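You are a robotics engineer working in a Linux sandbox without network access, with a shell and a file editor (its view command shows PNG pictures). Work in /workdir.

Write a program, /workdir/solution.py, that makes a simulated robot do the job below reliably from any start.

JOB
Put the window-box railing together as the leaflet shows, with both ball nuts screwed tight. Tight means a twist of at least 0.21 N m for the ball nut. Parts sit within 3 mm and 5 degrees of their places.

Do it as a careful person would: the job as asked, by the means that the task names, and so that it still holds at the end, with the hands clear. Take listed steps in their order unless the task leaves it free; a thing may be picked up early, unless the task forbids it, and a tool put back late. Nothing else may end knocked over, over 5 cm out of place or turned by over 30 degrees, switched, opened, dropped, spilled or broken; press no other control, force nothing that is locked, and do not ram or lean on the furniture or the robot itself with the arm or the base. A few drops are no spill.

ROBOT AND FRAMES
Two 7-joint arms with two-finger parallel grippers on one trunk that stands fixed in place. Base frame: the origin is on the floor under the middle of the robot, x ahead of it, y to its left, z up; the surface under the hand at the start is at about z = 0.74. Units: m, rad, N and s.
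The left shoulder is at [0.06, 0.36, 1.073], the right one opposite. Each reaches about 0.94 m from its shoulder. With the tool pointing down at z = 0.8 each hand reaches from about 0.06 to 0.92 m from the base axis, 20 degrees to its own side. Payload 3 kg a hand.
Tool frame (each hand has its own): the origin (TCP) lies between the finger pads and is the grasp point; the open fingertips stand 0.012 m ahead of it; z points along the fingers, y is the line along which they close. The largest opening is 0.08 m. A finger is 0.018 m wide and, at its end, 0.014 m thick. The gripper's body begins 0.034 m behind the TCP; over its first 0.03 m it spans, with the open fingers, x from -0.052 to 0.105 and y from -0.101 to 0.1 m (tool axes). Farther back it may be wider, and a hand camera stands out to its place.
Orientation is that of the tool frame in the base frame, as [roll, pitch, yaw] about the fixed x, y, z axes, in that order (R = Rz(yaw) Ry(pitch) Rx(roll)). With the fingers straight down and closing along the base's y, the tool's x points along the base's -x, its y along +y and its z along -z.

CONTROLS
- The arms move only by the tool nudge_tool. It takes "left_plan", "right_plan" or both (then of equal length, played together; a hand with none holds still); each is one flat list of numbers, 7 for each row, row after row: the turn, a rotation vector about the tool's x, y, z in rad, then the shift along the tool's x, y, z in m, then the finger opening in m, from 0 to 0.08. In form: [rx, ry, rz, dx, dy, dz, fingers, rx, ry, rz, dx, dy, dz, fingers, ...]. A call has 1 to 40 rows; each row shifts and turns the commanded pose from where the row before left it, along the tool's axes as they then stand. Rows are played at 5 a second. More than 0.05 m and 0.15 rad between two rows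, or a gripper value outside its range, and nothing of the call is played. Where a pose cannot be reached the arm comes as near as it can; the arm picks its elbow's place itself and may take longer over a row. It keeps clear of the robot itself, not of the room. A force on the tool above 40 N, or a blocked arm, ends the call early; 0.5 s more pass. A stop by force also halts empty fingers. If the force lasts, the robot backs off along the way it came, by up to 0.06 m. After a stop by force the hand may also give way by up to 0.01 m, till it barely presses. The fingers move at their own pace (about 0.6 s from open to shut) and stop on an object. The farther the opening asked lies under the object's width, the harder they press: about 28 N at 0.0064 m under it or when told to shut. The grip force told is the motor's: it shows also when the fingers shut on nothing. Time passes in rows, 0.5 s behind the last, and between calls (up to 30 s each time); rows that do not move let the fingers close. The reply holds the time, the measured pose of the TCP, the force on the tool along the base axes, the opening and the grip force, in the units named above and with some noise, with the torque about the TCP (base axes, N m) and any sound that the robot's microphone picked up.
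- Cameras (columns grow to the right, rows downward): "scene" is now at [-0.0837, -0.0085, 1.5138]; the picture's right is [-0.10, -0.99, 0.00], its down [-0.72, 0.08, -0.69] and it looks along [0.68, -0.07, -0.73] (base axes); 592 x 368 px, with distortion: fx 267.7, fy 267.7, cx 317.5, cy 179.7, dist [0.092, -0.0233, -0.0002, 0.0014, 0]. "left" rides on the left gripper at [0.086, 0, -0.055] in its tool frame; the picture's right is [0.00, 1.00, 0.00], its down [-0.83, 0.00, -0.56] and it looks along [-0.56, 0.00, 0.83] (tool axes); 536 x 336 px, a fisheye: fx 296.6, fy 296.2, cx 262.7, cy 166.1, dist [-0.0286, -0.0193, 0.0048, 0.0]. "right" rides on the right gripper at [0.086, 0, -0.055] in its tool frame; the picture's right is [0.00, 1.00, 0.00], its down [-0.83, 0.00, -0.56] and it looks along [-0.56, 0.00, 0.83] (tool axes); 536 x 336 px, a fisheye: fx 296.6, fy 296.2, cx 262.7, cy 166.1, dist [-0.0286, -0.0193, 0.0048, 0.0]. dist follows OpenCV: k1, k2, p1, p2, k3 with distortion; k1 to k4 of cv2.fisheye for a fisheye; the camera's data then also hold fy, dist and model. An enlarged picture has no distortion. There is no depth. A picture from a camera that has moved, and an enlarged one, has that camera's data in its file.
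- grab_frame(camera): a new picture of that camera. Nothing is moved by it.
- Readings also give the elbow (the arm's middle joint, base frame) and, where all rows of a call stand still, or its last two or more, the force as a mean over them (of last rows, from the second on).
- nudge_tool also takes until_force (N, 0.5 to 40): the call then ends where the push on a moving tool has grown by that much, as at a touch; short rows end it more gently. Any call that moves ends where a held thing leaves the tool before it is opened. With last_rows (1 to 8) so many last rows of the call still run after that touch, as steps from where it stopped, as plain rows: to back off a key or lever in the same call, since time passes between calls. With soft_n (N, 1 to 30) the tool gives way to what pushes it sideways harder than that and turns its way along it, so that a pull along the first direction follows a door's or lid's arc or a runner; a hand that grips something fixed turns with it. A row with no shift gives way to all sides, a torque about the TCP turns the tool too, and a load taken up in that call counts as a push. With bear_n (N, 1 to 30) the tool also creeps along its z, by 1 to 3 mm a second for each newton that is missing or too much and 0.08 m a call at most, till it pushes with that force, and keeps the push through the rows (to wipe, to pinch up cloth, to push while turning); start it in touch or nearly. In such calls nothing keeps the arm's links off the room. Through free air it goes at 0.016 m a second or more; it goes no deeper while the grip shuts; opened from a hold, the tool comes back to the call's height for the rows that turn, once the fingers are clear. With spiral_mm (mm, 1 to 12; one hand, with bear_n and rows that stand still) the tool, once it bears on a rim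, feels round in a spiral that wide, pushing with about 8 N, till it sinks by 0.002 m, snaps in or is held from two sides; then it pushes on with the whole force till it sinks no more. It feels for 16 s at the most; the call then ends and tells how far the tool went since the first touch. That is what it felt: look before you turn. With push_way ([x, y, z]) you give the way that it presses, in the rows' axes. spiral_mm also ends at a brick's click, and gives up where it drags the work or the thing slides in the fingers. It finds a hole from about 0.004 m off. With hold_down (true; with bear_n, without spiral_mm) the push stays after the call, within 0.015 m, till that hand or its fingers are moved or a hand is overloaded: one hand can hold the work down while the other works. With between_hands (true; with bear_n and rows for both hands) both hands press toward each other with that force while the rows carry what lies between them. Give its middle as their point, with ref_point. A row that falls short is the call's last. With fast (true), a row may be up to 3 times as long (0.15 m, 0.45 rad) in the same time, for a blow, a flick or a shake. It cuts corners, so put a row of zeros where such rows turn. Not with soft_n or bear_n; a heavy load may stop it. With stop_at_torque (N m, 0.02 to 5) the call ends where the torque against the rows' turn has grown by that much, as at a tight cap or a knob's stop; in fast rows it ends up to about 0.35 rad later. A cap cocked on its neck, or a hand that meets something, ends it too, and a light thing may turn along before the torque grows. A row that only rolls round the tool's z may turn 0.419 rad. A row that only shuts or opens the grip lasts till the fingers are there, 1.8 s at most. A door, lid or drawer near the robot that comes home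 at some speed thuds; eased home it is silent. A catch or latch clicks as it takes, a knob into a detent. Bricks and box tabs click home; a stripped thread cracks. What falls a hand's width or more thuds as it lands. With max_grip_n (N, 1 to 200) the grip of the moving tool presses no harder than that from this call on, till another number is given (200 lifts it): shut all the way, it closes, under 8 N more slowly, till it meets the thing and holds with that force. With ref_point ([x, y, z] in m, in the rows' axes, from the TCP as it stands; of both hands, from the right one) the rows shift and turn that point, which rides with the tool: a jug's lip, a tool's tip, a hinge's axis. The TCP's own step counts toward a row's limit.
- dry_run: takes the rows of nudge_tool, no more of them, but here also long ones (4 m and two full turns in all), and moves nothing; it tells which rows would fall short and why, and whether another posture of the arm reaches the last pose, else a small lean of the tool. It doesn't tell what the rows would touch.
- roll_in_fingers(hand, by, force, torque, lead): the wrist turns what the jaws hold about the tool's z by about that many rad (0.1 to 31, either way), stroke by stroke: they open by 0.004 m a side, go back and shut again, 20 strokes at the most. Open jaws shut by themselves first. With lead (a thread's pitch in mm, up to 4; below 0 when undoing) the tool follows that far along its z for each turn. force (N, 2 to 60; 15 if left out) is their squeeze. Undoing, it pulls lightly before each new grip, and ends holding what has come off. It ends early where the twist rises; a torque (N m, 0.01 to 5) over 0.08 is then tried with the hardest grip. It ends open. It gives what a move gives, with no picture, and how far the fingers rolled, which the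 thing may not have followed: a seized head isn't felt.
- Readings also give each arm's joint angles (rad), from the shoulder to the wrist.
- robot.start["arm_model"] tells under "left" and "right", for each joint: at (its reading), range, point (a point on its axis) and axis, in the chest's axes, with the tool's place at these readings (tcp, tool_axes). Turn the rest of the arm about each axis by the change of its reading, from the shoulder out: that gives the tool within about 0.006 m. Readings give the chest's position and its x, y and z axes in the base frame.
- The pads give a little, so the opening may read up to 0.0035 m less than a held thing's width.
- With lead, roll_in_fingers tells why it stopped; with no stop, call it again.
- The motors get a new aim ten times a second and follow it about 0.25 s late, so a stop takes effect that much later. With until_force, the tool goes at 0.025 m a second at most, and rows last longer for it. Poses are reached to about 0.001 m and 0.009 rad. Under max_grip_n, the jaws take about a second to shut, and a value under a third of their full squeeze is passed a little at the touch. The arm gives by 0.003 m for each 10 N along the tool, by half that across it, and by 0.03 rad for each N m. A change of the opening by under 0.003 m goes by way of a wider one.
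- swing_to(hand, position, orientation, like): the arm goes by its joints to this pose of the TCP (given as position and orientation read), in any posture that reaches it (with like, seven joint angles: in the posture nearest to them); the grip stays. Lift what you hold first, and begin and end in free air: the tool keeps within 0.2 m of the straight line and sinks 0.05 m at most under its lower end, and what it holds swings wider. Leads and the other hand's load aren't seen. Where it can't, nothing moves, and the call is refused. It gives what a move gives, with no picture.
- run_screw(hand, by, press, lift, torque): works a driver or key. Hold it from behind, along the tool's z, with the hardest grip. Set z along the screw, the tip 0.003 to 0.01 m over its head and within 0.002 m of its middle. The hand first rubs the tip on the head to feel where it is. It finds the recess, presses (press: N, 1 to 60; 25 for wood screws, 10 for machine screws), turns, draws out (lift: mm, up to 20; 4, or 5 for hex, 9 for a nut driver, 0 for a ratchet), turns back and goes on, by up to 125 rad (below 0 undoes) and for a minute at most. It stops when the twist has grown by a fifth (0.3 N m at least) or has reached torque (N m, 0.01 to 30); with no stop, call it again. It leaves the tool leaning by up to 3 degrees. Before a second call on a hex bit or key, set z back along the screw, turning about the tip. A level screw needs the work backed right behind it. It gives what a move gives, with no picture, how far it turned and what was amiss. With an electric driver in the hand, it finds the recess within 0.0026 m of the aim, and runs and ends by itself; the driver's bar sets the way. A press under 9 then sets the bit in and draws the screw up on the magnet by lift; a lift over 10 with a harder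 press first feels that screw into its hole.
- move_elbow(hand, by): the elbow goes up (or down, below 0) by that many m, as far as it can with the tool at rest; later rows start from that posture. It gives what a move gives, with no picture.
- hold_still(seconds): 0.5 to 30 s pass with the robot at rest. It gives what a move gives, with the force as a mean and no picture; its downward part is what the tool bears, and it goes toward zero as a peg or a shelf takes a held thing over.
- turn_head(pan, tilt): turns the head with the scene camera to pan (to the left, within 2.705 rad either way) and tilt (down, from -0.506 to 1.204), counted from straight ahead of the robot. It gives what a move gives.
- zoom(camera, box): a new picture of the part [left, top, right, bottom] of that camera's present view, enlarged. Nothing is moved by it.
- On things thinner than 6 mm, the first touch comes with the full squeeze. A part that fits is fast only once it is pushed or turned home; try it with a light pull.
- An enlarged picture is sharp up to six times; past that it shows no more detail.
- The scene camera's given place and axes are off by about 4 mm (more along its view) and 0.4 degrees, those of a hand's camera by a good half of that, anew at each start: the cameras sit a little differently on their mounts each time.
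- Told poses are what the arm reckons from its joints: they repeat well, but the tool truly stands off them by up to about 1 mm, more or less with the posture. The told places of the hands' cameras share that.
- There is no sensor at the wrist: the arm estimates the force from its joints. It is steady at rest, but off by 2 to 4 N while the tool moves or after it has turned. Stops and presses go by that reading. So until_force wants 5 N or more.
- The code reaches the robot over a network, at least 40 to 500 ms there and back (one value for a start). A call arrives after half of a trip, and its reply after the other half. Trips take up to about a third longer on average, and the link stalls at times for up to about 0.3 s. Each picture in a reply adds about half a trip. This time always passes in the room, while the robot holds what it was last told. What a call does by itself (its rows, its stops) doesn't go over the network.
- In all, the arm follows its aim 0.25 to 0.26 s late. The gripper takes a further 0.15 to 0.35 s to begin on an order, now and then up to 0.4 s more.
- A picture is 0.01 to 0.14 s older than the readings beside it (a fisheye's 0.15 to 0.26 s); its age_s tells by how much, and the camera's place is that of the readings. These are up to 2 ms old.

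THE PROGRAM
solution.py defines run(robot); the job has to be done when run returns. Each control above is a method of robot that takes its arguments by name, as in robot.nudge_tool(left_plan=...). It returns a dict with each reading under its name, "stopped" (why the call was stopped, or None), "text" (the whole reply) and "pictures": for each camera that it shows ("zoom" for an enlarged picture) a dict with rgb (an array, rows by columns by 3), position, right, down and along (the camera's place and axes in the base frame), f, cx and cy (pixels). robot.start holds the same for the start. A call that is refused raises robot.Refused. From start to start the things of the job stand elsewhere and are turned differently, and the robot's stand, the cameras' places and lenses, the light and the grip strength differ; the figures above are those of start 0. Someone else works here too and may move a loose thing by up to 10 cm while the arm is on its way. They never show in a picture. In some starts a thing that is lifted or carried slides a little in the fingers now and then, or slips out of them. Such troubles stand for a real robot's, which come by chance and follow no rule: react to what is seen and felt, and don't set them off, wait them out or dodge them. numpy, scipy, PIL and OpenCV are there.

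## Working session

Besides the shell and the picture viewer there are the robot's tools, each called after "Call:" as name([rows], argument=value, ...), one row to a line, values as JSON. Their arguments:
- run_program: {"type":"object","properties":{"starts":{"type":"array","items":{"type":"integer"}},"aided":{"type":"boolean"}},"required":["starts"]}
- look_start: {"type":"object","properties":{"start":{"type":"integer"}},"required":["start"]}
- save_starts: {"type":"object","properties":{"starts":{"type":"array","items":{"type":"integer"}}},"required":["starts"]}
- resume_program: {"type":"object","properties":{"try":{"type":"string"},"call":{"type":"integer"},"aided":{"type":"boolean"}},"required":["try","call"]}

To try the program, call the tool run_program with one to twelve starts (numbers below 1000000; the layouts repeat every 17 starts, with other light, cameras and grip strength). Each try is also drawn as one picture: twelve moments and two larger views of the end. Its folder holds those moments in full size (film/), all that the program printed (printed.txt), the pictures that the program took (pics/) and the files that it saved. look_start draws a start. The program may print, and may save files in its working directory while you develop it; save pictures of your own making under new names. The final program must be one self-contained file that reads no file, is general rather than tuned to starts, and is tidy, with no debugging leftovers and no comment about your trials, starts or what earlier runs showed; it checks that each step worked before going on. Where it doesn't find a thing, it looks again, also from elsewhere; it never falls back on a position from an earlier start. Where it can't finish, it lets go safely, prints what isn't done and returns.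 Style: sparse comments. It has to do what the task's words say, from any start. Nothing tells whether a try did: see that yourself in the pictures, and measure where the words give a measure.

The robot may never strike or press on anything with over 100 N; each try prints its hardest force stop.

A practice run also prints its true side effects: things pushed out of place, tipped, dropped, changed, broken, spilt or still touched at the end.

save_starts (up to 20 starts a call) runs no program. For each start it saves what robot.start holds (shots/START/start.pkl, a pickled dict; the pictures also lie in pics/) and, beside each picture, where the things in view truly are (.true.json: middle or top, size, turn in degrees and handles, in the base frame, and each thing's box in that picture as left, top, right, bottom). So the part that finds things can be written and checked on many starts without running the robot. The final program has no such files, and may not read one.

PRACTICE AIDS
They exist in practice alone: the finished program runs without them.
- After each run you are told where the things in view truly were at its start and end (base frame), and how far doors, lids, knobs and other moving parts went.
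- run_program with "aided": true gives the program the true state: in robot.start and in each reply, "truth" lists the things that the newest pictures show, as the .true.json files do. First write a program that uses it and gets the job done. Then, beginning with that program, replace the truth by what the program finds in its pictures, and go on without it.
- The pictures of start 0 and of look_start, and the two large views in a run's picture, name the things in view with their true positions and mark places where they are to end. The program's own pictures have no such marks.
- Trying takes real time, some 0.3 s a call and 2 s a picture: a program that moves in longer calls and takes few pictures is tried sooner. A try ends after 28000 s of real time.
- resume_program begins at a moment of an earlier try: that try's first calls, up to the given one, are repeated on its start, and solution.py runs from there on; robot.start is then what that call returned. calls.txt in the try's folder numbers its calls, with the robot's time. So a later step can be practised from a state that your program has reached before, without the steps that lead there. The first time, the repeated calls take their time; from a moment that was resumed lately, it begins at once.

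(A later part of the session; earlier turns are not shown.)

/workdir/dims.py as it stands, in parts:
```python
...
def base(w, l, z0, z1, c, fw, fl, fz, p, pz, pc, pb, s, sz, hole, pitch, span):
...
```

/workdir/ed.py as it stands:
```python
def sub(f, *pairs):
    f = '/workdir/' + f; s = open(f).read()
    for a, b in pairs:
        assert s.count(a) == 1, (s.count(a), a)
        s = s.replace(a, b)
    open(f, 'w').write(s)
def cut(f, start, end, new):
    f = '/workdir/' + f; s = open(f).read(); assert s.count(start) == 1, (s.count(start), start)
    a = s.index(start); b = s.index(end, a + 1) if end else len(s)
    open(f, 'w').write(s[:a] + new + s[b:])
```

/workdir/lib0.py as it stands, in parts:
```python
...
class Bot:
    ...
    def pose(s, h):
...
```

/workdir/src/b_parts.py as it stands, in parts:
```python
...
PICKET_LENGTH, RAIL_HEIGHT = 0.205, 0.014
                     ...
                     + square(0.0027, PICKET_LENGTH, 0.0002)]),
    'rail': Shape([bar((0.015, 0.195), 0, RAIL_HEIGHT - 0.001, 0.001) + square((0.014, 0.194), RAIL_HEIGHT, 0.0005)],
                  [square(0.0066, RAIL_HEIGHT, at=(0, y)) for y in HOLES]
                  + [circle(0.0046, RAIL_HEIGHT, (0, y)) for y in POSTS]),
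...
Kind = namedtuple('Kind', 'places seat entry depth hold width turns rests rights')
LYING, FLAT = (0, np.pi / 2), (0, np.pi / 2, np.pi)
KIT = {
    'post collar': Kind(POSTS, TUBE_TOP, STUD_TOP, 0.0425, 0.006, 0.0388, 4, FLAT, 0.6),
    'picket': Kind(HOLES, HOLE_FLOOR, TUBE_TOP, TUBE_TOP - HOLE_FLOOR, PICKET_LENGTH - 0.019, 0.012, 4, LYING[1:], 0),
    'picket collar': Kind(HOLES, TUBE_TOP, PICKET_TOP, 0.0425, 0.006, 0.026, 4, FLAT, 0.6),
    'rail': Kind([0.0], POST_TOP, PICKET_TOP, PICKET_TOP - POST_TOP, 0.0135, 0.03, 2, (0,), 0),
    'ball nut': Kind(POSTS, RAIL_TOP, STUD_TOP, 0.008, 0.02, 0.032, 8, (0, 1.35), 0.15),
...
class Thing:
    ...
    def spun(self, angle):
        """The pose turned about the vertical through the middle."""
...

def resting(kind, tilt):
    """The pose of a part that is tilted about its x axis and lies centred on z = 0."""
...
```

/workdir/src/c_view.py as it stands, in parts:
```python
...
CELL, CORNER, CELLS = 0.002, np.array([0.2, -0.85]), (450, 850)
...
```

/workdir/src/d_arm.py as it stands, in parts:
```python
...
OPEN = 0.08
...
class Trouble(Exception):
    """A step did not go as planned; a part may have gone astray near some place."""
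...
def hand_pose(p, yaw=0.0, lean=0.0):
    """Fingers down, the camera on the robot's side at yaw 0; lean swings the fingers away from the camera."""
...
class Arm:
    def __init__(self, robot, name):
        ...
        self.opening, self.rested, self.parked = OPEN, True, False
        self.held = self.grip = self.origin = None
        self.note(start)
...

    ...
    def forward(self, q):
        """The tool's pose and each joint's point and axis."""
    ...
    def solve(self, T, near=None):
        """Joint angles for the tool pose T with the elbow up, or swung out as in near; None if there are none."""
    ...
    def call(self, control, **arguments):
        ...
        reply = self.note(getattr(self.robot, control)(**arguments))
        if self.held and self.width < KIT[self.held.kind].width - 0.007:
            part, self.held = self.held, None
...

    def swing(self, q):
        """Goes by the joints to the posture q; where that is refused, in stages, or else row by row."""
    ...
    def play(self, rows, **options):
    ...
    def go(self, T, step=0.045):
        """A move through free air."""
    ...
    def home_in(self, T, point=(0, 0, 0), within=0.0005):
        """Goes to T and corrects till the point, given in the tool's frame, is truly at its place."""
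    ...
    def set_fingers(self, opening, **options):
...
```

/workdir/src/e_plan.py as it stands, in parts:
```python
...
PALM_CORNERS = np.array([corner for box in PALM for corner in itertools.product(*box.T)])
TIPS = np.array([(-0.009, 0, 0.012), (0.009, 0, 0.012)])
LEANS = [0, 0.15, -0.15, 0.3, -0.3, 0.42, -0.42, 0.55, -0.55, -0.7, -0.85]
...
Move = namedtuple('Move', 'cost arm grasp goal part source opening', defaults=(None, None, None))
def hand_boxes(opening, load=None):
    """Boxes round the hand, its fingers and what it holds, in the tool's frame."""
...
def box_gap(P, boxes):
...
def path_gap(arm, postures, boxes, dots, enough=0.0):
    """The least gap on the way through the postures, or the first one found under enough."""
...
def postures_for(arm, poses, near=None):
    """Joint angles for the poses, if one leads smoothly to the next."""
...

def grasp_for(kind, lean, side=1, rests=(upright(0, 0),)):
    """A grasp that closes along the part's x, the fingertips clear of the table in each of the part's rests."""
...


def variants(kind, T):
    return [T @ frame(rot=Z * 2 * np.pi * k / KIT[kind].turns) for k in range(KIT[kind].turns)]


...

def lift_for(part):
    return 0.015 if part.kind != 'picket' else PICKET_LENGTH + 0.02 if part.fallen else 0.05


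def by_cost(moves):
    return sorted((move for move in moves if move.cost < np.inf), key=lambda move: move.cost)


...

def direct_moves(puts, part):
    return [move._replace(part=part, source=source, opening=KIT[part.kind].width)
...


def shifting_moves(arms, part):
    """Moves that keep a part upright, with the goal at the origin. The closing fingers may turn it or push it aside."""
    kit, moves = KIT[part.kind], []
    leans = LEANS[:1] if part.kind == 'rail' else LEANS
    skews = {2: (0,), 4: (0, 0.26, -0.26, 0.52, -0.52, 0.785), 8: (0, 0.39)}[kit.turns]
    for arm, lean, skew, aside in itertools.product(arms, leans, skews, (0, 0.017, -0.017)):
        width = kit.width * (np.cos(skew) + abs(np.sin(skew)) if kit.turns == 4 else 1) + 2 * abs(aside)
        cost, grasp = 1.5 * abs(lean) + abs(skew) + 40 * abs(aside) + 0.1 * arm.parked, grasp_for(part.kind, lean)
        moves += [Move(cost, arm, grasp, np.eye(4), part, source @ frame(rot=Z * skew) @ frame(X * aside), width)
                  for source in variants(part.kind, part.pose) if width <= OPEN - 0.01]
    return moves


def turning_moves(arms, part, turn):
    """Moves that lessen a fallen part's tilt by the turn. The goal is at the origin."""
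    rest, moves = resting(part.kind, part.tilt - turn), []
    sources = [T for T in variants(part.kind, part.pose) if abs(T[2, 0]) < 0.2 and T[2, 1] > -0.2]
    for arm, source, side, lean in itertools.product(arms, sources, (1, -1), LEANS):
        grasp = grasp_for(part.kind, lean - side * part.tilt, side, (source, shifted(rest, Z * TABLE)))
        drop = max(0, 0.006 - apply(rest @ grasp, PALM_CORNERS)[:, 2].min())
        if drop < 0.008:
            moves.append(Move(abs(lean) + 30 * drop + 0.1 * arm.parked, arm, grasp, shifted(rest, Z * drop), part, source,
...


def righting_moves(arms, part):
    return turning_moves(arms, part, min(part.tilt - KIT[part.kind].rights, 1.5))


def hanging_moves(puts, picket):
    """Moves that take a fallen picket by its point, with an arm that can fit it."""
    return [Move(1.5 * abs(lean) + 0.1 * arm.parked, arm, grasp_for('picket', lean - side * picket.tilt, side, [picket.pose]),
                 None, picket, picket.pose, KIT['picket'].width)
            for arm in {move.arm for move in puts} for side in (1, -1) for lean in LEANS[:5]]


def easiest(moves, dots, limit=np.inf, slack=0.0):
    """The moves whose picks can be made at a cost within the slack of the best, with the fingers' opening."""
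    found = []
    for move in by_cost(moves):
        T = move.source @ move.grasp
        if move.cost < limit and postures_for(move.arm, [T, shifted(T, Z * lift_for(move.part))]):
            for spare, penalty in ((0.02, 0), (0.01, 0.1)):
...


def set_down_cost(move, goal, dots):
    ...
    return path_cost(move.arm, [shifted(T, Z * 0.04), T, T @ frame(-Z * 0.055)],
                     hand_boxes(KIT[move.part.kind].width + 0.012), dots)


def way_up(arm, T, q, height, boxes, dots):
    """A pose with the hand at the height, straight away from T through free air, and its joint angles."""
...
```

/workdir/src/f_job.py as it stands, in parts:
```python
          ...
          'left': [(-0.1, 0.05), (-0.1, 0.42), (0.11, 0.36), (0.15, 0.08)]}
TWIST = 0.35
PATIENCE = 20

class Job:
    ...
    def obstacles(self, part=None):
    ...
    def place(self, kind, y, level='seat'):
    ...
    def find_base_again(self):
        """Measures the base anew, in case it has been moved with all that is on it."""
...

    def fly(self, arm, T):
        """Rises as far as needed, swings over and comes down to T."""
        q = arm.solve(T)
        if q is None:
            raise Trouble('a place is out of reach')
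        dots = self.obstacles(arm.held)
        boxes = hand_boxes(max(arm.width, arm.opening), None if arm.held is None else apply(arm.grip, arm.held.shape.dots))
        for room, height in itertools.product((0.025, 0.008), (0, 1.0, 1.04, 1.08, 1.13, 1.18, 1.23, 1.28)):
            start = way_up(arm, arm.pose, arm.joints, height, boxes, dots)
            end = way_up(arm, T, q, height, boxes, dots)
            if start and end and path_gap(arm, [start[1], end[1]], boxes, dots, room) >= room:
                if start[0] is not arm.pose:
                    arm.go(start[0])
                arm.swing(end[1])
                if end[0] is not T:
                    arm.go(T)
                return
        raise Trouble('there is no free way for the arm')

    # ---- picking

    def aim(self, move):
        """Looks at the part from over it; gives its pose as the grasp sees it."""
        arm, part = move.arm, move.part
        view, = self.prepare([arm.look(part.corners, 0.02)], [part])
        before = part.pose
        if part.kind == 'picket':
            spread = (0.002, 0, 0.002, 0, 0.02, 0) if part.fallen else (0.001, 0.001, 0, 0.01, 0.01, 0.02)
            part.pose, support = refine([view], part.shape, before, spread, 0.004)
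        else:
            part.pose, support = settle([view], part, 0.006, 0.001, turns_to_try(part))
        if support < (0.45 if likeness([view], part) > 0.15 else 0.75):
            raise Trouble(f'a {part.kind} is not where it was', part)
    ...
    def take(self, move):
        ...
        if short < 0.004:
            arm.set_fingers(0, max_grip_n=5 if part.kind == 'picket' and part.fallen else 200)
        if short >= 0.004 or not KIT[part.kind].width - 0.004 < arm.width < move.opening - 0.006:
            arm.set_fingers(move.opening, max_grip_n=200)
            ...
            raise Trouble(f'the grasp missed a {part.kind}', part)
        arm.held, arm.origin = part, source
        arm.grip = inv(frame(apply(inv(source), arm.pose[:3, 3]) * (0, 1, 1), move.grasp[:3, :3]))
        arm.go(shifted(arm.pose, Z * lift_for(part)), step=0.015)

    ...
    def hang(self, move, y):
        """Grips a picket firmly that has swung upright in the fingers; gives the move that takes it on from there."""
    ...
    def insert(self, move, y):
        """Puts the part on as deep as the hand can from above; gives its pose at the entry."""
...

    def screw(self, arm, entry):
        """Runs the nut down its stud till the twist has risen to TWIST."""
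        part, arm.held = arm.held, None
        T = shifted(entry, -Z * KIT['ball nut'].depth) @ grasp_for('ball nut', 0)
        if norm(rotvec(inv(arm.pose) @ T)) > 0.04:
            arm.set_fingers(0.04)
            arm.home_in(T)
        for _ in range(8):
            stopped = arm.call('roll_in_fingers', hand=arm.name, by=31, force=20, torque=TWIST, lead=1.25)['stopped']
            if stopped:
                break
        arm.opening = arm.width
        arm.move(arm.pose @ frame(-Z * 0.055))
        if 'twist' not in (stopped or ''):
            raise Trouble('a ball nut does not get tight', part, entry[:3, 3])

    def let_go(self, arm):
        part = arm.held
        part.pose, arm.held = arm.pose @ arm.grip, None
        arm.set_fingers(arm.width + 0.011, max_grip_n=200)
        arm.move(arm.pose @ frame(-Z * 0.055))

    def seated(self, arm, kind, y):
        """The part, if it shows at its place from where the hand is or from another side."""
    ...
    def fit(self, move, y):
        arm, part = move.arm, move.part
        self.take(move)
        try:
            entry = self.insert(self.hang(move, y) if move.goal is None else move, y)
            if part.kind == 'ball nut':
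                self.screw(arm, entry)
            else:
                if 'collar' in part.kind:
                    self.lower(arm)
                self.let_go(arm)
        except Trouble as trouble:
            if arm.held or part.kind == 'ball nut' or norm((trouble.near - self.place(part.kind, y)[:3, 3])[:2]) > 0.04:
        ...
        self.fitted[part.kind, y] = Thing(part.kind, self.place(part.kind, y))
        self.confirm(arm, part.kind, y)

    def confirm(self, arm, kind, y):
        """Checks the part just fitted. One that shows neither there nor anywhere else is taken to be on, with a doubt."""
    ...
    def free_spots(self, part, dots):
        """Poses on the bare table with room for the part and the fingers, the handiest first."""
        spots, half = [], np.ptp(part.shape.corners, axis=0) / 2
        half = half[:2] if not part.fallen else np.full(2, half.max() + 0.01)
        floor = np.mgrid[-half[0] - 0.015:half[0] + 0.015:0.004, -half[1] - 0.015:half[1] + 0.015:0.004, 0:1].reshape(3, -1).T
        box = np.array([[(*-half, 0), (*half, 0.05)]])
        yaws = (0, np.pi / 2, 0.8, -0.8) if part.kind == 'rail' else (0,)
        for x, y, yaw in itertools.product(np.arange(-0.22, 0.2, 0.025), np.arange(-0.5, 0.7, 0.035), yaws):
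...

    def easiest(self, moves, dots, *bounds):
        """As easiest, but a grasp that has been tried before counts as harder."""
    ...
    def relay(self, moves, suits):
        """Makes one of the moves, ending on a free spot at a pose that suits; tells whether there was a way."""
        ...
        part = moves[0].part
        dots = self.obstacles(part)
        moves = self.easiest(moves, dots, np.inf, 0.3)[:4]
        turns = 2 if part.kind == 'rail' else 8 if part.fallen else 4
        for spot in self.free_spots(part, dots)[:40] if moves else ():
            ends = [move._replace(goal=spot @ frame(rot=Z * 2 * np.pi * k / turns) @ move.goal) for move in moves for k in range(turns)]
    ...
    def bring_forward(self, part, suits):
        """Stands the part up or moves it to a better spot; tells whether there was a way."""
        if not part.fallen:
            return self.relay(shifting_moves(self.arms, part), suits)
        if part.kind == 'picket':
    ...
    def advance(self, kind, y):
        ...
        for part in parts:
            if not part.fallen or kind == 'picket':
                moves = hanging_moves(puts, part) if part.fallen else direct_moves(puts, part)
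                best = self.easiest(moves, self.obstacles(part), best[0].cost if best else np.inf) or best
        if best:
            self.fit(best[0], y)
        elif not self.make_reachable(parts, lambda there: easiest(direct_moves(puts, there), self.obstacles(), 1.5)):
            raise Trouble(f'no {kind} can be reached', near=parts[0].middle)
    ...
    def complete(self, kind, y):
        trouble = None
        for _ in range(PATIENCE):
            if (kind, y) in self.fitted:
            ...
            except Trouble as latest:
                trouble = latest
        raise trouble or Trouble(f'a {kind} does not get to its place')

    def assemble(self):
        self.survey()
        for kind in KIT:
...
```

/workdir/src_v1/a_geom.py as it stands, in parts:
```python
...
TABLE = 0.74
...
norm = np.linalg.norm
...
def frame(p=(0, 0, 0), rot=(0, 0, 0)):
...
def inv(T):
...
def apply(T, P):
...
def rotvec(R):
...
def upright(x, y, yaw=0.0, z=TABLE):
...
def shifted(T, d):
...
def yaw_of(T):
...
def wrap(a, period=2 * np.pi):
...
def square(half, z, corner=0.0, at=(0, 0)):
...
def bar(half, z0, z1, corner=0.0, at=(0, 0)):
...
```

```bash
cd /workdir && cp -r src src_v2 && cat > /tmp/e1.py <<'EOF'
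import sys; sys.path.insert(0, '/workdir')
from ed import *
sub('src/b_parts.py',
    ("""[bar((0.015, 0.195), 0, RAIL_HEIGHT - 0.001, 0.001) + square((0.014, 0.194), RAIL_HEIGHT, 0.0005)],
                  [square(0.0066,""", """[bar((0.0147, 0.195), 0, RAIL_HEIGHT - 0.001, 0.001) + square((0.0137, 0.194), RAIL_HEIGHT, 0.0005)],
                  [square(0.0067,"""),
    ("(0, np.pi / 2, np.pi)", "(0, np.pi / 2, 2.05, np.pi)"),
    ("""def resting(kind, tilt):""", """def resting(kind, tilt):"""))
sub('src/d_arm.py',
    ("if self.held and self.width < KIT[self.held.kind].width - 0.007:", "if self.held and self.width < self.clasp - 0.007:"),
    ("self.held = self.grip = self.origin = None", "self.held = self.grip = self.clasp = self.origin = None"))
cut('src/e_plan.py', "def grasp_for(", "def variants(", '''def raised(grasp, rests):
    """The grasp drawn up till the fingertips clear the table in each of the part's rests."""
    for rest in rests:
        grasp = shifted(grasp, rest[2, :3] * max(0, TABLE + 0.002 - apply(rest @ grasp, TIPS)[:, 2].min()))
    return grasp


def grasp_for(kind, lean, side=1, rests=(upright(0, 0),)):
    """A grasp that closes along the part's x."""
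    return raised(hand_pose(Z * KIT[kind].hold, side * np.pi / 2, lean) @ frame(-Z * 0.004), rests)


''')
cut('src/e_plan.py', "def lift_for(", "def by_cost(", '''def lift_for(move):
    if move.goal is None:
        return PICKET_LENGTH + 0.02
    return 0.05 if move.part.kind == 'picket' and not move.part.fallen else 0.015


''')
cut('src/e_plan.py', "def shifting_moves(", "def turning_moves(", '''def shifting_moves(arms, part):
    """Moves that leave a part as it rests, with the goal at the origin. The closing fingers may turn it or push it aside."""
    kit, corners, moves = KIT[part.kind], part.corners, []
    rest = resting(part.kind, min(kit.rests, key=lambda tilt: abs(tilt - part.tilt)))
    middle = part.middle if part.fallen else apply(part.pose, Z * kit.hold)
    length = np.ptp(part.shape.corners[:, 2]) * part.fallen
    for turn, along, aside in itertools.product(np.arange(24) * np.pi / 12, {0, 0.2, -0.2}, (0, 0.017, -0.017)):
        yaw, skew = yaw_of(part.pose) + np.pi / 2 + turn, wrap(turn, np.pi / 2)
        point, across = middle + along * length * part.pose[:3, 2], hand_pose(middle, yaw)[:3, 1]
        width = 2 * np.abs((corners - point) @ across - aside).max()
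        if width <= OPEN - 0.01 and (length or not along):
            source = shifted(part.spun(skew), across * ((point - middle) @ across + aside))
            for lean in LEANS[:1] if part.kind == 'rail' else LEANS:
                grasp = inv(source) @ hand_pose(point + across * aside, yaw, lean) @ frame(-Z * 0.004)
                grasp = raised(grasp, (source, shifted(rest, Z * TABLE)))
                cost = 1.5 * abs(lean) + 3 * abs(along) + 55 * min(abs(width - kit.width), 0.01) + 10 * max(0, width - kit.width)
                moves += [Move(cost + 0.1 * arm.parked, arm, grasp, rest, part, source, width) for arm in arms]
    return moves


''')
sub('src/e_plan.py', ("shifted(T, Z * lift_for(move.part))", "shifted(T, Z * lift_for(move))"),
    ("hand_boxes(KIT[move.part.kind].width + 0.012), dots)", "hand_boxes(move.opening - 0.008), dots)"))
open('/workdir/src/e_plan.py', 'a').write('''

# A route is a list of tool poses, gone to in a straight line, and of postures, swung to by the joints.

def high_route(arm, T, q, boxes, dots):
    """Rises as far as needed, swings over and comes down to T."""
    for room, height in itertools.product((0.025, 0.008), (0, 1.0, 1.04, 1.08, 1.13, 1.18, 1.23, 1.28)):
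        start = way_up(arm, arm.pose, arm.joints, height, boxes, dots)
        end = way_up(arm, T, q, height, boxes, dots)
        if start and end and path_gap(arm, [start[1], end[1]], boxes, dots, room) >= room:
            return [start[0]] * (start[0] is not arm.pose) + [end[1]] + [T] * (end[0] is not T)
    return None


def low_route(arm, T, q, boxes, dots, table):
    """Keeps a load low, and rises near T and far from the table's edges, so that a fall would do little harm."""
    here, there = arm.pose[:3, 3], T[:3, 3]
    lowest = min(apply(arm.pose, list(itertools.product(*box.T)))[:, 2].min() for box in boxes)
    inland = cv2.distanceTransform(table.astype(np.uint8), cv2.DIST_L2, 3) * CELL
    spots = [here, there] + [there + r * np.array([np.cos(a), np.sin(a), 0])
                             for r in (0.09, 0.12, 0.16, 0.22) for a in np.arange(12) * np.pi / 6]

    def cost(spot):
        cell = np.clip((spot[:2] - CORNER) / CELL, 0, np.array(CELLS) - 1).astype(int)
        return norm((spot - there)[:2]) + 0.2 * norm((spot - here)[:2]) + 2 * max(0, 0.16 - inland[tuple(cell)])

    starts = [way_up(arm, arm.pose, arm.joints, here[2] + TABLE + height - lowest, boxes, dots) for height in (0.075, 0.11)]
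    for spot, (start, first) in itertools.product(sorted(spots, key=cost), filter(None, starts)):
        low, high = (frame((*spot[:2], z), T[:3, :3]) for z in (start[2, 3], max(start[2, 3], there[2])))
        postures = postures_for(arm, [high, low], q)
        if postures and path_gap(arm, [first, *postures[::-1], q], boxes, dots, 0.014) >= 0.014:
            if all(arm.forward(q)[0][2, 3] > start[2, 3] - 0.025 for q in np.linspace(first, postures[1], 7)):
                steps = [(start, arm.pose, start), (postures[1], start, low), (high, low, high), (T, high, T)]
                return [step for step, a, b in steps if not np.allclose(a, b, atol=0.002)]
    return None


def retreat(arm, boxes, dots):
    """A pose a little farther up, on the way that leaves the hand the most room."""
    inward = (arm.points[0] - arm.pose[:3, 3]) * (1, 1, 0)
    ways = [Z, Z - arm.pose[:3, 2], Z + inward / norm(inward), 0.3 * Z - arm.pose[:3, 2]]
    ways = [0.1 * way / norm(way) for way in ways]
    return shifted(arm.pose, max(ways, key=lambda way: min(
        0.02, *(box_gap(apply(inv(shifted(arm.pose, t * way)), dots), boxes) for t in (0.1, 0.25, 0.5, 0.75, 1)))))
''')
sub('src/f_job.py', ("TWIST = 0.35\nPATIENCE = 20", "TWIST = 0.27\nPATIENCE = 25"))
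cut('src/f_job.py', "    def fly(self", "    # ---- picking", '''    def fly(self, arm, T):
        """Goes to T by a free route; where there is none, it first draws back."""
        q = arm.solve(T)
        if q is None:
            raise Trouble('a place is out of reach')
        dots = self.obstacles(arm.held)
        boxes = hand_boxes(max(arm.width, arm.opening), None if arm.held is None else apply(arm.grip, arm.held.shape.dots))
        while True:
            route = low_route(arm, T, q, boxes, dots, self.table) if arm.held else None
            route = high_route(arm, T, q, boxes, dots) if route is None else route
            if route is not None:
                break
            height = arm.pose[2, 3]
            if height < 1.15:
                arm.go(retreat(arm, boxes, dots))
            if arm.pose[2, 3] < height + 0.02:
                raise Trouble('there is no free way for the arm')
        for step in route:
            if step.ndim == 1:
                arm.swing(step)
            else:
                arm.go(step, 0.025 if arm.held and abs(step[2, 3] - arm.pose[2, 3]) < 0.02 else 0.045)

''')
sub('src/f_job.py',
    ("max_grip_n=5 if part.kind == 'picket' and part.fallen else 200)", "max_grip_n=5 if move.goal is None else 200)"),
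    ("""        if short >= 0.004 or not KIT[part.kind].width - 0.004 < arm.width < move.opening - 0.006:""",
     """        if short >= 0.004 or not np.ptp(apply(inv(move.grasp), part.shape.corners)[:, 1]) - 0.006 < arm.width < move.opening - 0.006:"""),
    ("""        arm.held, arm.origin = part, source
        arm.grip = inv(frame(apply(inv(source), arm.pose[:3, 3]) * (0, 1, 1), move.grasp[:3, :3]))
        arm.go(shifted(arm.pose, Z * lift_for(part)), step=0.015)""",
     """        arm.held, arm.clasp, arm.origin = part, arm.width, source
        arm.grip = inv(move.grasp @ frame(apply(inv(T), arm.pose[:3, 3]) * (1, 0, 1)))
        arm.go(shifted(arm.pose, Z * lift_for(move)), step=0.015)"""))
cut('src/f_job.py', "    def screw(self", "    def let_go(", '''    def screw(self, arm, entry):
        """Runs the nut down its stud, and tries it with the hardest grip; tells whether it bore TWIST."""
        arm.held, tight = None, False
        T = shifted(entry, -Z * KIT['ball nut'].depth) @ grasp_for('ball nut', 0)
        if norm(rotvec(inv(arm.pose) @ T)) > 0.04:
            arm.set_fingers(0.04)
            arm.home_in(T)
        for i, by in enumerate((16, 16, 8, 5, 5, 5)):
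            stopped = arm.call('roll_in_fingers', hand=arm.name, by=by, force=20, torque=TWIST, lead=1.25)['stopped']
            arm.opening = 0.046
            if stopped or i > 1:
                start = frame(T[:3, 3] - Z * 0.006, arm.pose[:3, :3]) @ frame(rot=-Z * 0.6)
                arm.home_in(start)
                arm.set_fingers(0, max_grip_n=200)
                stopped = arm.play([[0, 0, 0.05, 0, 0, 0, 0]] * 8, stop_at_torque=TWIST)['stopped']
                tight, gone = bool(stopped) and rotvec(inv(start) @ arm.pose)[2] < 0.3, arm.width < 0.02
                arm.set_fingers(0.046)
                if tight or gone:
                    break
        arm.move(arm.pose @ frame(-Z * 0.055))
        return tight

''')
sub('src/f_job.py',
    ("""        self.take(move)
        try:
            entry = self.insert(self.hang(move, y) if move.goal is None else move, y)
            if part.kind == 'ball nut':
                self.screw(arm, entry)
""", """        self.take(move)
        try:
            entry = self.insert(self.hang(move, y) if move.goal is None else move, y)
            if part.kind == 'ball nut':
                tight = self.screw(arm, entry)
"""),
    ("""        self.confirm(arm, part.kind, y)

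""", """        if part.kind == 'ball nut':
            self.find_base_again()
        self.confirm(arm, part.kind, y)
        if part.kind == 'ball nut' and not tight and (part.kind, y) in self.fitted:
            self.doubts.append('a ball nut may not be tight')

"""),
    ("""        spots, half = [], np.ptp(part.shape.corners, axis=0) / 2
        half = half[:2] if not part.fallen else np.full(2, half.max() + 0.01)
""", """        spots, long = [], part.shape.size > 0.1
        half = np.ptp(apply(resting(part.kind, KIT[part.kind].rests[0]), part.shape.corners), axis=0) / 2
        half = np.full(2, half.max() + 0.01) if part.fallen and not long else half[:2]
"""),
    ("(0, np.pi / 2, 0.8, -0.8) if part.kind == 'rail' else (0,)", "(0, np.pi / 2, 0.8, -0.8) if long else (0,)"),
    ("turns = 2 if part.kind == 'rail' else 8 if part.fallen else 4", "turns = 2 if part.shape.size > 0.1 else 8 if part.fallen else 4"),
    ("""        if part.kind == 'picket':
            return False
        dots = self.obstacles(part)
        return (self.relay(righting_moves(self.arms, part), lambda there: True)
                or self.relay(turning_moves(self.arms, part, 0), lambda there: easiest(righting_moves(self.arms, there), dots, 1.5)))
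""", """        dots = self.obstacles(part)
        return (self.relay(righting_moves(self.arms, part), lambda there: True)
                or self.relay(shifting_moves(self.arms, part), lambda there: easiest(righting_moves(self.arms, there), dots, 1.5)))
"""),
    ("""        if not part.fallen:
            return self.relay(shifting_moves(self.arms, part), suits)""", """        if part.fallen == (part.kind == 'picket'):
            return self.relay(shifting_moves(self.arms, part), suits)
        if part.kind == 'picket':
            return False"""),
    ("""            if not part.fallen or kind == 'picket':
                moves = hanging_moves(puts, part) if part.fallen else direct_moves(puts, part)
                best = self.easiest(moves, self.obstacles(part), best[0].cost if best else np.inf) or best
""", """            best = self.easiest(fitting_moves(puts, part), self.obstacles(part), best[0].cost if best else np.inf) or best
"""),
    ("easiest(direct_moves(puts, there), self.obstacles(), 1.5)", "easiest(fitting_moves(puts, there), self.obstacles(), 1.5)"),
    ("""        trouble = None
        for _ in range(PATIENCE):""", """        trouble, met = None, []
        for _ in range(PATIENCE):"""),
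    ("""                trouble = latest
""", """                trouble = latest
                met.append(str(trouble))
                if met.count(met[-1]) > 5:
                    break
"""))
cut('src/e_plan.py', "def direct_moves(", "def shifting_moves(", '''def fitting_moves(puts, part):
    """Moves that take a part straight to its place. A fallen picket is taken by its point, to hang upright."""
    if not part.fallen:
        return [move._replace(part=part, source=source, opening=KIT[part.kind].width)
                for move in puts for source in variants(part.kind, part.pose)]
    arms = {move.arm for move in puts if part.kind == 'picket'}
    return [Move(1.5 * abs(lean) + 0.1 * arm.parked, arm, grasp_for('picket', lean - side * part.tilt, side, [part.pose]),
                 None, part, part.pose, KIT['picket'].width) for arm in arms for side in (1, -1) for lean in LEANS[:5]]


''')
cut('src/e_plan.py', "def turning_moves(", "def easiest(", '''def righting_moves(arms, part):
    """Moves that tip a fallen part towards upright, with the goal at the origin."""
    rest, moves = resting(part.kind, max(KIT[part.kind].rights, part.tilt - 1.5)), []
    sources = [T for T in variants(part.kind, part.pose) if abs(T[2, 0]) < 0.2 and T[2, 1] > -0.2]
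    for arm, source, side, lean in itertools.product(arms, sources, (1, -1), LEANS):
        grasp = grasp_for(part.kind, lean - side * part.tilt, side, (source, shifted(rest, Z * TABLE)))
        drop = max(0, 0.006 - apply(rest @ grasp, PALM_CORNERS)[:, 2].min())
        if drop < 0.008:
            moves.append(Move(abs(lean) + 30 * drop + 0.1 * arm.parked, arm, grasp, shifted(rest, Z * drop), part, source,
                              KIT[part.kind].width))
    return moves


''')
EOF
python3 /tmp/e1.py && python3 mk.py && cat t12.py
```

```text
from off2 import *
def dry(path):
    job = restore(path); t = time.time(); job.grasps, job.doubts = [], []
    if getattr(job, 'table', None) is None: job.table = np.ones(CELLS, bool)
    for a in job.arms: a.parked = True
    out = []
    def d(move): return f"{move.part.kind[0:2] if 'collar' not in move.part.kind else move.part.kind[:2] + 'c'}{move.arm.name[0].upper()}{move.cost:.1f}"
    def fit_(move, y):
        out.append(d(move)); job.loose.remove(move.part); job.fitted[move.part.kind, y] = Thing(move.part.kind, job.place(move.part.kind, y))
        for a in job.arms: a.parked = a is not move.arm
    def carry(move, there):
        out.append(f"[{d(move)} {(move.part.middle - job.base.pose[:3, 3])[:2].round(2)}>{(there.middle - job.base.pose[:3, 3])[:2].round(2)} t{time.time() - t:.0f}]"); move.part.pose = there.pose
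        if len(out) > 45: raise Trouble('loop')
    job.fit, job.carry = fit_, carry
    try:
        for kind in KIT:
            for y in KIT[kind].places:
                while (kind, y) not in job.fitted: job.advance(kind, y)
    except Trouble as e: out.append(f'TROUBLE {e} {[(p.middle - job.base.pose[:3, 3])[:2].round(3) for p in job.loose if p.kind == kind]}')
    print(path.split('/')[1], job.base.pose[:2, 3].round(2), ' '.join(out), f'{time.time() - t:.0f}s', flush=True)
if __name__ == '__main__':
    for n in sys.argv[1:]:
        dry(sorted(glob.glob(f'runs/01[79]_start{n}/s*.state') or glob.glob(f'runs/009_start{n}/s*.state'))[0])
```

```bash
cd /workdir && python3 - <<'EOF'
from ed import *
sub('src/f_job.py', ("""        if short >= 0.004 or not np.ptp(apply(inv(move.grasp), part.shape.corners)[:, 1]) - 0.006 < arm.width < move.opening - 0.006:""",
"""        width = np.ptp(apply(inv(move.grasp), part.shape.corners)[:, 1])
        if short >= 0.004 or not width - 0.006 < arm.width < move.opening - 0.006:"""),
("part, arm.width, source", "part, min(width, arm.width), source"))
sub('t12.py', ("""        out.append(d(move)); job""", """        out.append(d(move) + route(move, shifted(job.place(move.part.kind, y, 'entry'), Z * 0.025 - 0.055 * X * (move.part.kind == 'rail')) @ frame(rot=(inv(job.base.pose) @ move.goal)[:3, :3]) @ move.grasp)); job"""),
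("out.append(f\"[{d(move)} ", "out.append(f\"[{d(move)}{route(move, shifted(move.goal, Z * 0.05) @ move.grasp)} "),
("    def fit_(", """    def route(move, T):
        a = move.arm; a.pose = shifted(move.source @ move.grasp, Z * lift_for(move)); a.joints = a.solve(a.pose); t = time.time()
        boxes = hand_boxes(KIT[move.part.kind].width, apply(inv(move.grasp), move.part.shape.dots))
        r = low_route(a, T, a.solve(T), boxes, job.obstacles(move.part), job.table)
        if r is None: return f'(HIGH {time.time() - t:.1f}s)'
        v = [s for s in r if s.ndim == 2]; v = v[-2] if len(v) > 1 else v[-1]
        return f'({len(r)}:{(v[:2, 3] - T[:2, 3])[0] * 100:.0f},{(v[:2, 3] - T[:2, 3])[1] * 100:.0f}' + (f' {time.time() - t:.1f}s' if time.time() - t > 1 else '') + ')'
    def fit_("""),
("sorted(glob.glob(f'runs/01[79]_start{n}/s*.state') or", "sorted(glob.glob(f'runs/022_start{n}/s*.state') or glob.glob(f'runs/01[79]_start{n}/s*.state') or"))
EOF
nproc; for n in 0 4 9 10 12 13 15 16; do (timeout 500 python3 t12.py $n > /tmp/d$n.txt 2>&1 &) ; done; sleep 100; cat /tmp/d{0,4,9,10,12,13,15,16}.txt
```

```text
2
```

```bash
cd /workdir && for i in $(seq 40); do pgrep -f t12.py >/dev/null || break; sleep 10; done; cat /tmp/d{0,4,9,10,12,13,15,16}.txt
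```

```text
022_start0 [0.69 0.05] pocR0.9(4:-5,-8) pocR1.2(4:-19,-11 5.3s) [fiL1.8(3:31,-32 8.0s) [ 0.17 -0.05]>[-0.15  0.27] t49] [picL2.1(3:19,-18) [ 0.11 -0.1 ]>[-0.07  0.09] t99] [picL0.6(3:33,-6) [0.13 0.04]>[-0.2   0.09] t124] [baR0.5(3:20,-9 1.3s) [ 0.   -0.24]>[-0.19 -0.15] t174] piL0.2(3:10,41) piL0.1(3:-0,36) piL0.1(3:5,30) piL0.3(3:16,25) piL0.5(3:21,19) picL1.0(4:-9,0 2.9s) picL1.2(4:-9,0 2.0s) picR1.5(4:-9,0 2.4s) picR1.5(3:-7,4) [picR0.9(HIGH 2.5s) [ 0.04 -0.31]>[-0.07  0.09] t257] picR1.4(4:-7,-2) raR0.2(4:-8,-1 2.1s) baR0.0(4:-6,-10 1.4s) baL0.1(4:-10,-6 2.9s) fiL0.2(4:-10,6 2.2s) fiR0.4(HIGH 2.7s) fiR0.4(HIGH 1.5s) fiR0.4(HIGH 1.4s) fiL0.6(4:-19,-11 1.6s) 296s
022_start4 [0.64 0.1 ] pocR0.9(4:5,-8) [pocR0.3(HIGH 10.8s) [ 0.12 -0.55]>[-0.07  0.09] t24] pocL1.2(4:5,-8 1.1s) [fiR1.3(3:23,-39 4.8s) [ 0.15 -0.28]>[-0.07  0.09] t81] [baL1.1(HIGH 10.6s) [ 0.12 -0.12]>[-0.2   0.37] t151] piL0.1(3:4,48) piL0.1(3:-0,40 1.3s) piL0.1(3:-5,32 1.2s) piL0.1(3:-9,23) piL0.0(3:-14,15 1.2s) picL1.1(4:-8,-4) picR1.1(4:14,-8 6.2s) picR1.0(4:-11,-19 5.7s) picR1.1(4:-16,0 4.6s) [picR0.4(3:15,10) [-0.04 -0.26]>[-0.19 -0.36] t248] picR1.3(HIGH 5.1s) [fiL0.4(3:9,-16) [-0.1  -0.03]>[-0.2   0.13] t272] raR0.2(4:-8,-4 2.0s) baR0.0(4:-6,-10) baL0.1(4:-6,10 1.1s) fiL0.2(4:-9,0 1.6s) fiR0.4(4:14,-8 2.4s) fiR0.3(4:-19,-11 1.4s) fiR0.8(HIGH 0.9s) fiR1.1(HIGH 1.6s) 297s
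022_start9 [0.64 0.  ] pocL1.6(4:-5,-8) [pocR1.0(HIGH 2.8s) [-0.06 -0.26]>[-0.2   0.23] t34] pocL0.9(4:-10,-6 3.1s) [picR2.5(HIGH 4.2s) [ 0.06 -0.25]>[-0.2   0.23] t113] [fiR1.0(HIGH 4.7s) [ 0.11 -0.25]>[-0.2   0.13] t154] [picL0.4(3:17,-6 1.0s) [0.1  0.04]>[-0.07  0.09] t185] [picL0.3(3:25,16) [0.15 0.04]>[-0.09 -0.12] t206] piL0.1(3:-8,44 1.3s) piL0.1(3:-12,39) piL0.1(3:-3,32 1.1s) piL0.1(3:3,26) piL0.1(3:8,20) picL1.1(4:-10,6 3.3s) picL1.0(4:-9,0 1.3s) picR1.2(4:-6,-40 5.8s) picR1.0(4:-9,0 2.8s) picR1.5(3:-7,-2) [fiL0.1(3:-1,-24 1.2s) [-0.21 -0.  ]>[-0.2   0.23] t281] raR0.2(4:-8,-4 2.2s) baR0.0(4:-6,-10) baR0.3(4:-10,-67 3.0s) fiR0.2(4:8,-14 2.2s) fiR0.3(4:-16,0 1.4s) fiR0.3(HIGH 0.6s) fiR0.3(4:-14,8) fiL0.4(4:-8,14) 302s
019_start10 [ 0.64 -0.  ] pocR1.0(4:-5,-8) [pocR0.4(3:22,-50 4.5s) [ 0.03 -0.44]>[-0.2   0.06] t22] pocR0.9(4:-5,-8) [raR0.4(3:8,-11 1.1s) [-0.11 -0.05]>[-0.2   0.06] t48] [fiL0.7(3:16,-11) [ 0.09 -0.08]>[-0.07  0.02] t82] [fiR0.6(3:26,21) [ 0.09 -0.26]>[-0.17 -0.47] t108] piL0.2(3:9,40) piL0.1(3:-12,36) piL0.1(3:4,29) piL0.1(3:-6,24) piL0.1(3:-1,18 1.8s) picL1.3(4:-8,-4) picL1.3(4:-9,0 2.7s) picR1.2(4:-10,-6 3.5s) picR1.3(4:-11,-19 2.2s) picR1.4(4:3,-49 4.6s) raR0.2(4:-8,4 3.4s) baR0.0(4:-6,-10 1.1s) [baR0.9(3:21,-21 3.0s) [ 0.04 -0.25]>[-0.17 -0.05] t260] baL0.1(4:-9,0 1.8s) fiR0.3(4:8,-14 4.7s) fiR0.3(4:-19,-11 6.1s) fiR0.3(HIGH 4.4s) fiR0.3(HIGH 3.1s) fiR0.6(HIGH 0.7s) 297s
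022_start12 [ 0.69 -0.05] pocR1.0(4:-5,-8) [pocR1.4(HIGH 3.6s) [ 0.06 -0.26]>[-0.15  0.27] t26] pocR1.1(4:-8,4) [fiR1.4(HIGH 3.4s) [ 0.13 -0.21]>[-0.15  0.27] t79] [picR0.4(3:30,-13) [ 0.1 -0. ]>[-0.2   0.13] t102] [picR3.3(3:24,-2 1.7s) [0.17 0.06]>[-0.07  0.09] t139] piL0.7(3:3,44) piL0.1(3:-2,40) piL0.1(3:8,31) piL0.1(3:13,24) piL0.5(3:18,16) picL1.3(4:-8,4 1.2s) picL1.1(4:-9,0 2.0s) picR1.4(4:17,-35 4.0s) picR1.4(HIGH 6.0s) picL1.6(4:-7,-2) raL0.2(4:-8,4 2.5s) baR0.1(4:-6,-10 1.6s) [baR0.0(3:19,-50 4.6s) [-0.   -0.47]>[-0.2   0.02] t234] baL0.1(4:-9,0 1.9s) fiR0.3(4:-8,-14 3.9s) fiR0.4(4:-16,0 4.2s) fiR0.3(4:-14,-8 3.2s) fiL0.4(4:0,22 2.5s) fiR0.6(HIGH 2.1s) 272s
019_start13 [ 0.59 -0.05] pocR0.9(4:-5,-8) pocR0.9(4:12,0 3.6s) [fiR0.1(3:31,-7) [0.16 0.02]>[-0.15  0.09] t41] [raL0.5(HIGH 10.0s) [0.1 0. ]>[-0.15  0.37] t74] piL0.3(3:18,49) piL0.1(3:13,41) piL0.1(3:8,33) piL0.1(3:3,26) piL0.1(3:-2,18 1.5s) picL1.1(4:-8,-4 1.5s) picL1.1(4:-9,0 2.1s) picR1.4(HIGH 6.2s) picR1.5(4:12,-43 7.1s) [picR0.3(3:19,-21 2.8s) [ 0.05 -0.29]>[-0.14 -0.08] t161] picR1.0(4:-9,0 2.1s) raL0.3(4:-11,19 9.5s) baR0.1(4:-9,0 2.3s) baR0.1(4:3,-52 4.3s) fiR0.2(4:-9,0 3.0s) fiR0.3(4:-14,8 3.5s) fiR0.3(4:14,-8 3.9s) fiR0.3(4:-19,-11 4.1s) fiR0.3(4:14,-8 7.8s) 234s
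022_start15 [ 0.69 -0.  ] pocR0.9(4:-5,-8 1.1s) pocR1.0(4:-5,-49 2.8s) [picR1.3(3:20,-10 5.0s) [ 0.1  -0.18]>[-0.09 -0.08] t65] [fiR0.8(HIGH 4.6s) [ 0.08 -0.26]>[-0.2  0.2] t102] [fiR1.2(3:21,-14) [ 0.14 -0.04]>[-0.07  0.09] t134] piL0.3(3:10,42) piL0.1(3:5,36) piL0.1(3:0,31) piL0.1(3:-5,25) piL0.1(3:-10,20 1.3s) picL1.1(4:-9,0 1.2s) picR1.4(4:11,-19 3.6s) picR1.0(4:-11,-42 9.9s) picR1.1(4:17,-44 3.9s) picR1.3(HIGH 2.8s) raR0.2(4:-8,4 2.6s) baR0.0(4:-6,-10 1.6s) [baR0.1(3:24,-44 5.9s) [ 0.12 -0.53]>[-0.12 -0.08] t239] baL0.2(4:-9,0 1.8s) fiR0.3(4:8,-14 2.9s) fiR0.3(4:-19,-11 4.4s) fiR0.3(4:-14,-8 3.6s) fiR0.4(4:-14,8 2.7s) fiL0.9(4:-19,-11 3.4s) 277s
022_start16 [0.59 0.1 ] pocR0.9(4:-6,10 1.4s) pocR1.1(4:8,-14 3.5s) [picR1.3(HIGH 8.2s) [ 0.16 -0.18]>[-0.09 -0.12] t80] [fiR0.2(3:21,-17 2.2s) [ 0.14 -0.08]>[-0.07  0.09] t117] [fiR0.1(3:9,7) [ 0.04 -0.26]>[-0.04 -0.33] t148] piL0.2(3:-7,46 1.5s) piL0.1(3:-2,41 1.2s) piL0.1(3:-12,34) piL0.1(3:3,30) piL0.0(3:8,25 1.0s) picL1.0(4:-9,0 1.9s) picR1.1(4:14,-8 4.9s) picR1.0(4:-9,0 1.5s) picR1.3(4:-14,-8 3.1s) picR1.3(4:-11,-36 2.0s) raR0.6(4:-8,4 2.6s) baR0.0(4:-6,-10 1.6s) baL0.3(4:-16,-57 7.9s) fiR0.3(4:-8,-14 3.1s) fiR0.3(4:19,-11 7.9s) fiR0.3(4:14,-8 3.1s) fiR0.6(4:14,-8 1.2s) fiR0.9(HIGH 1.3s) 287s
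```

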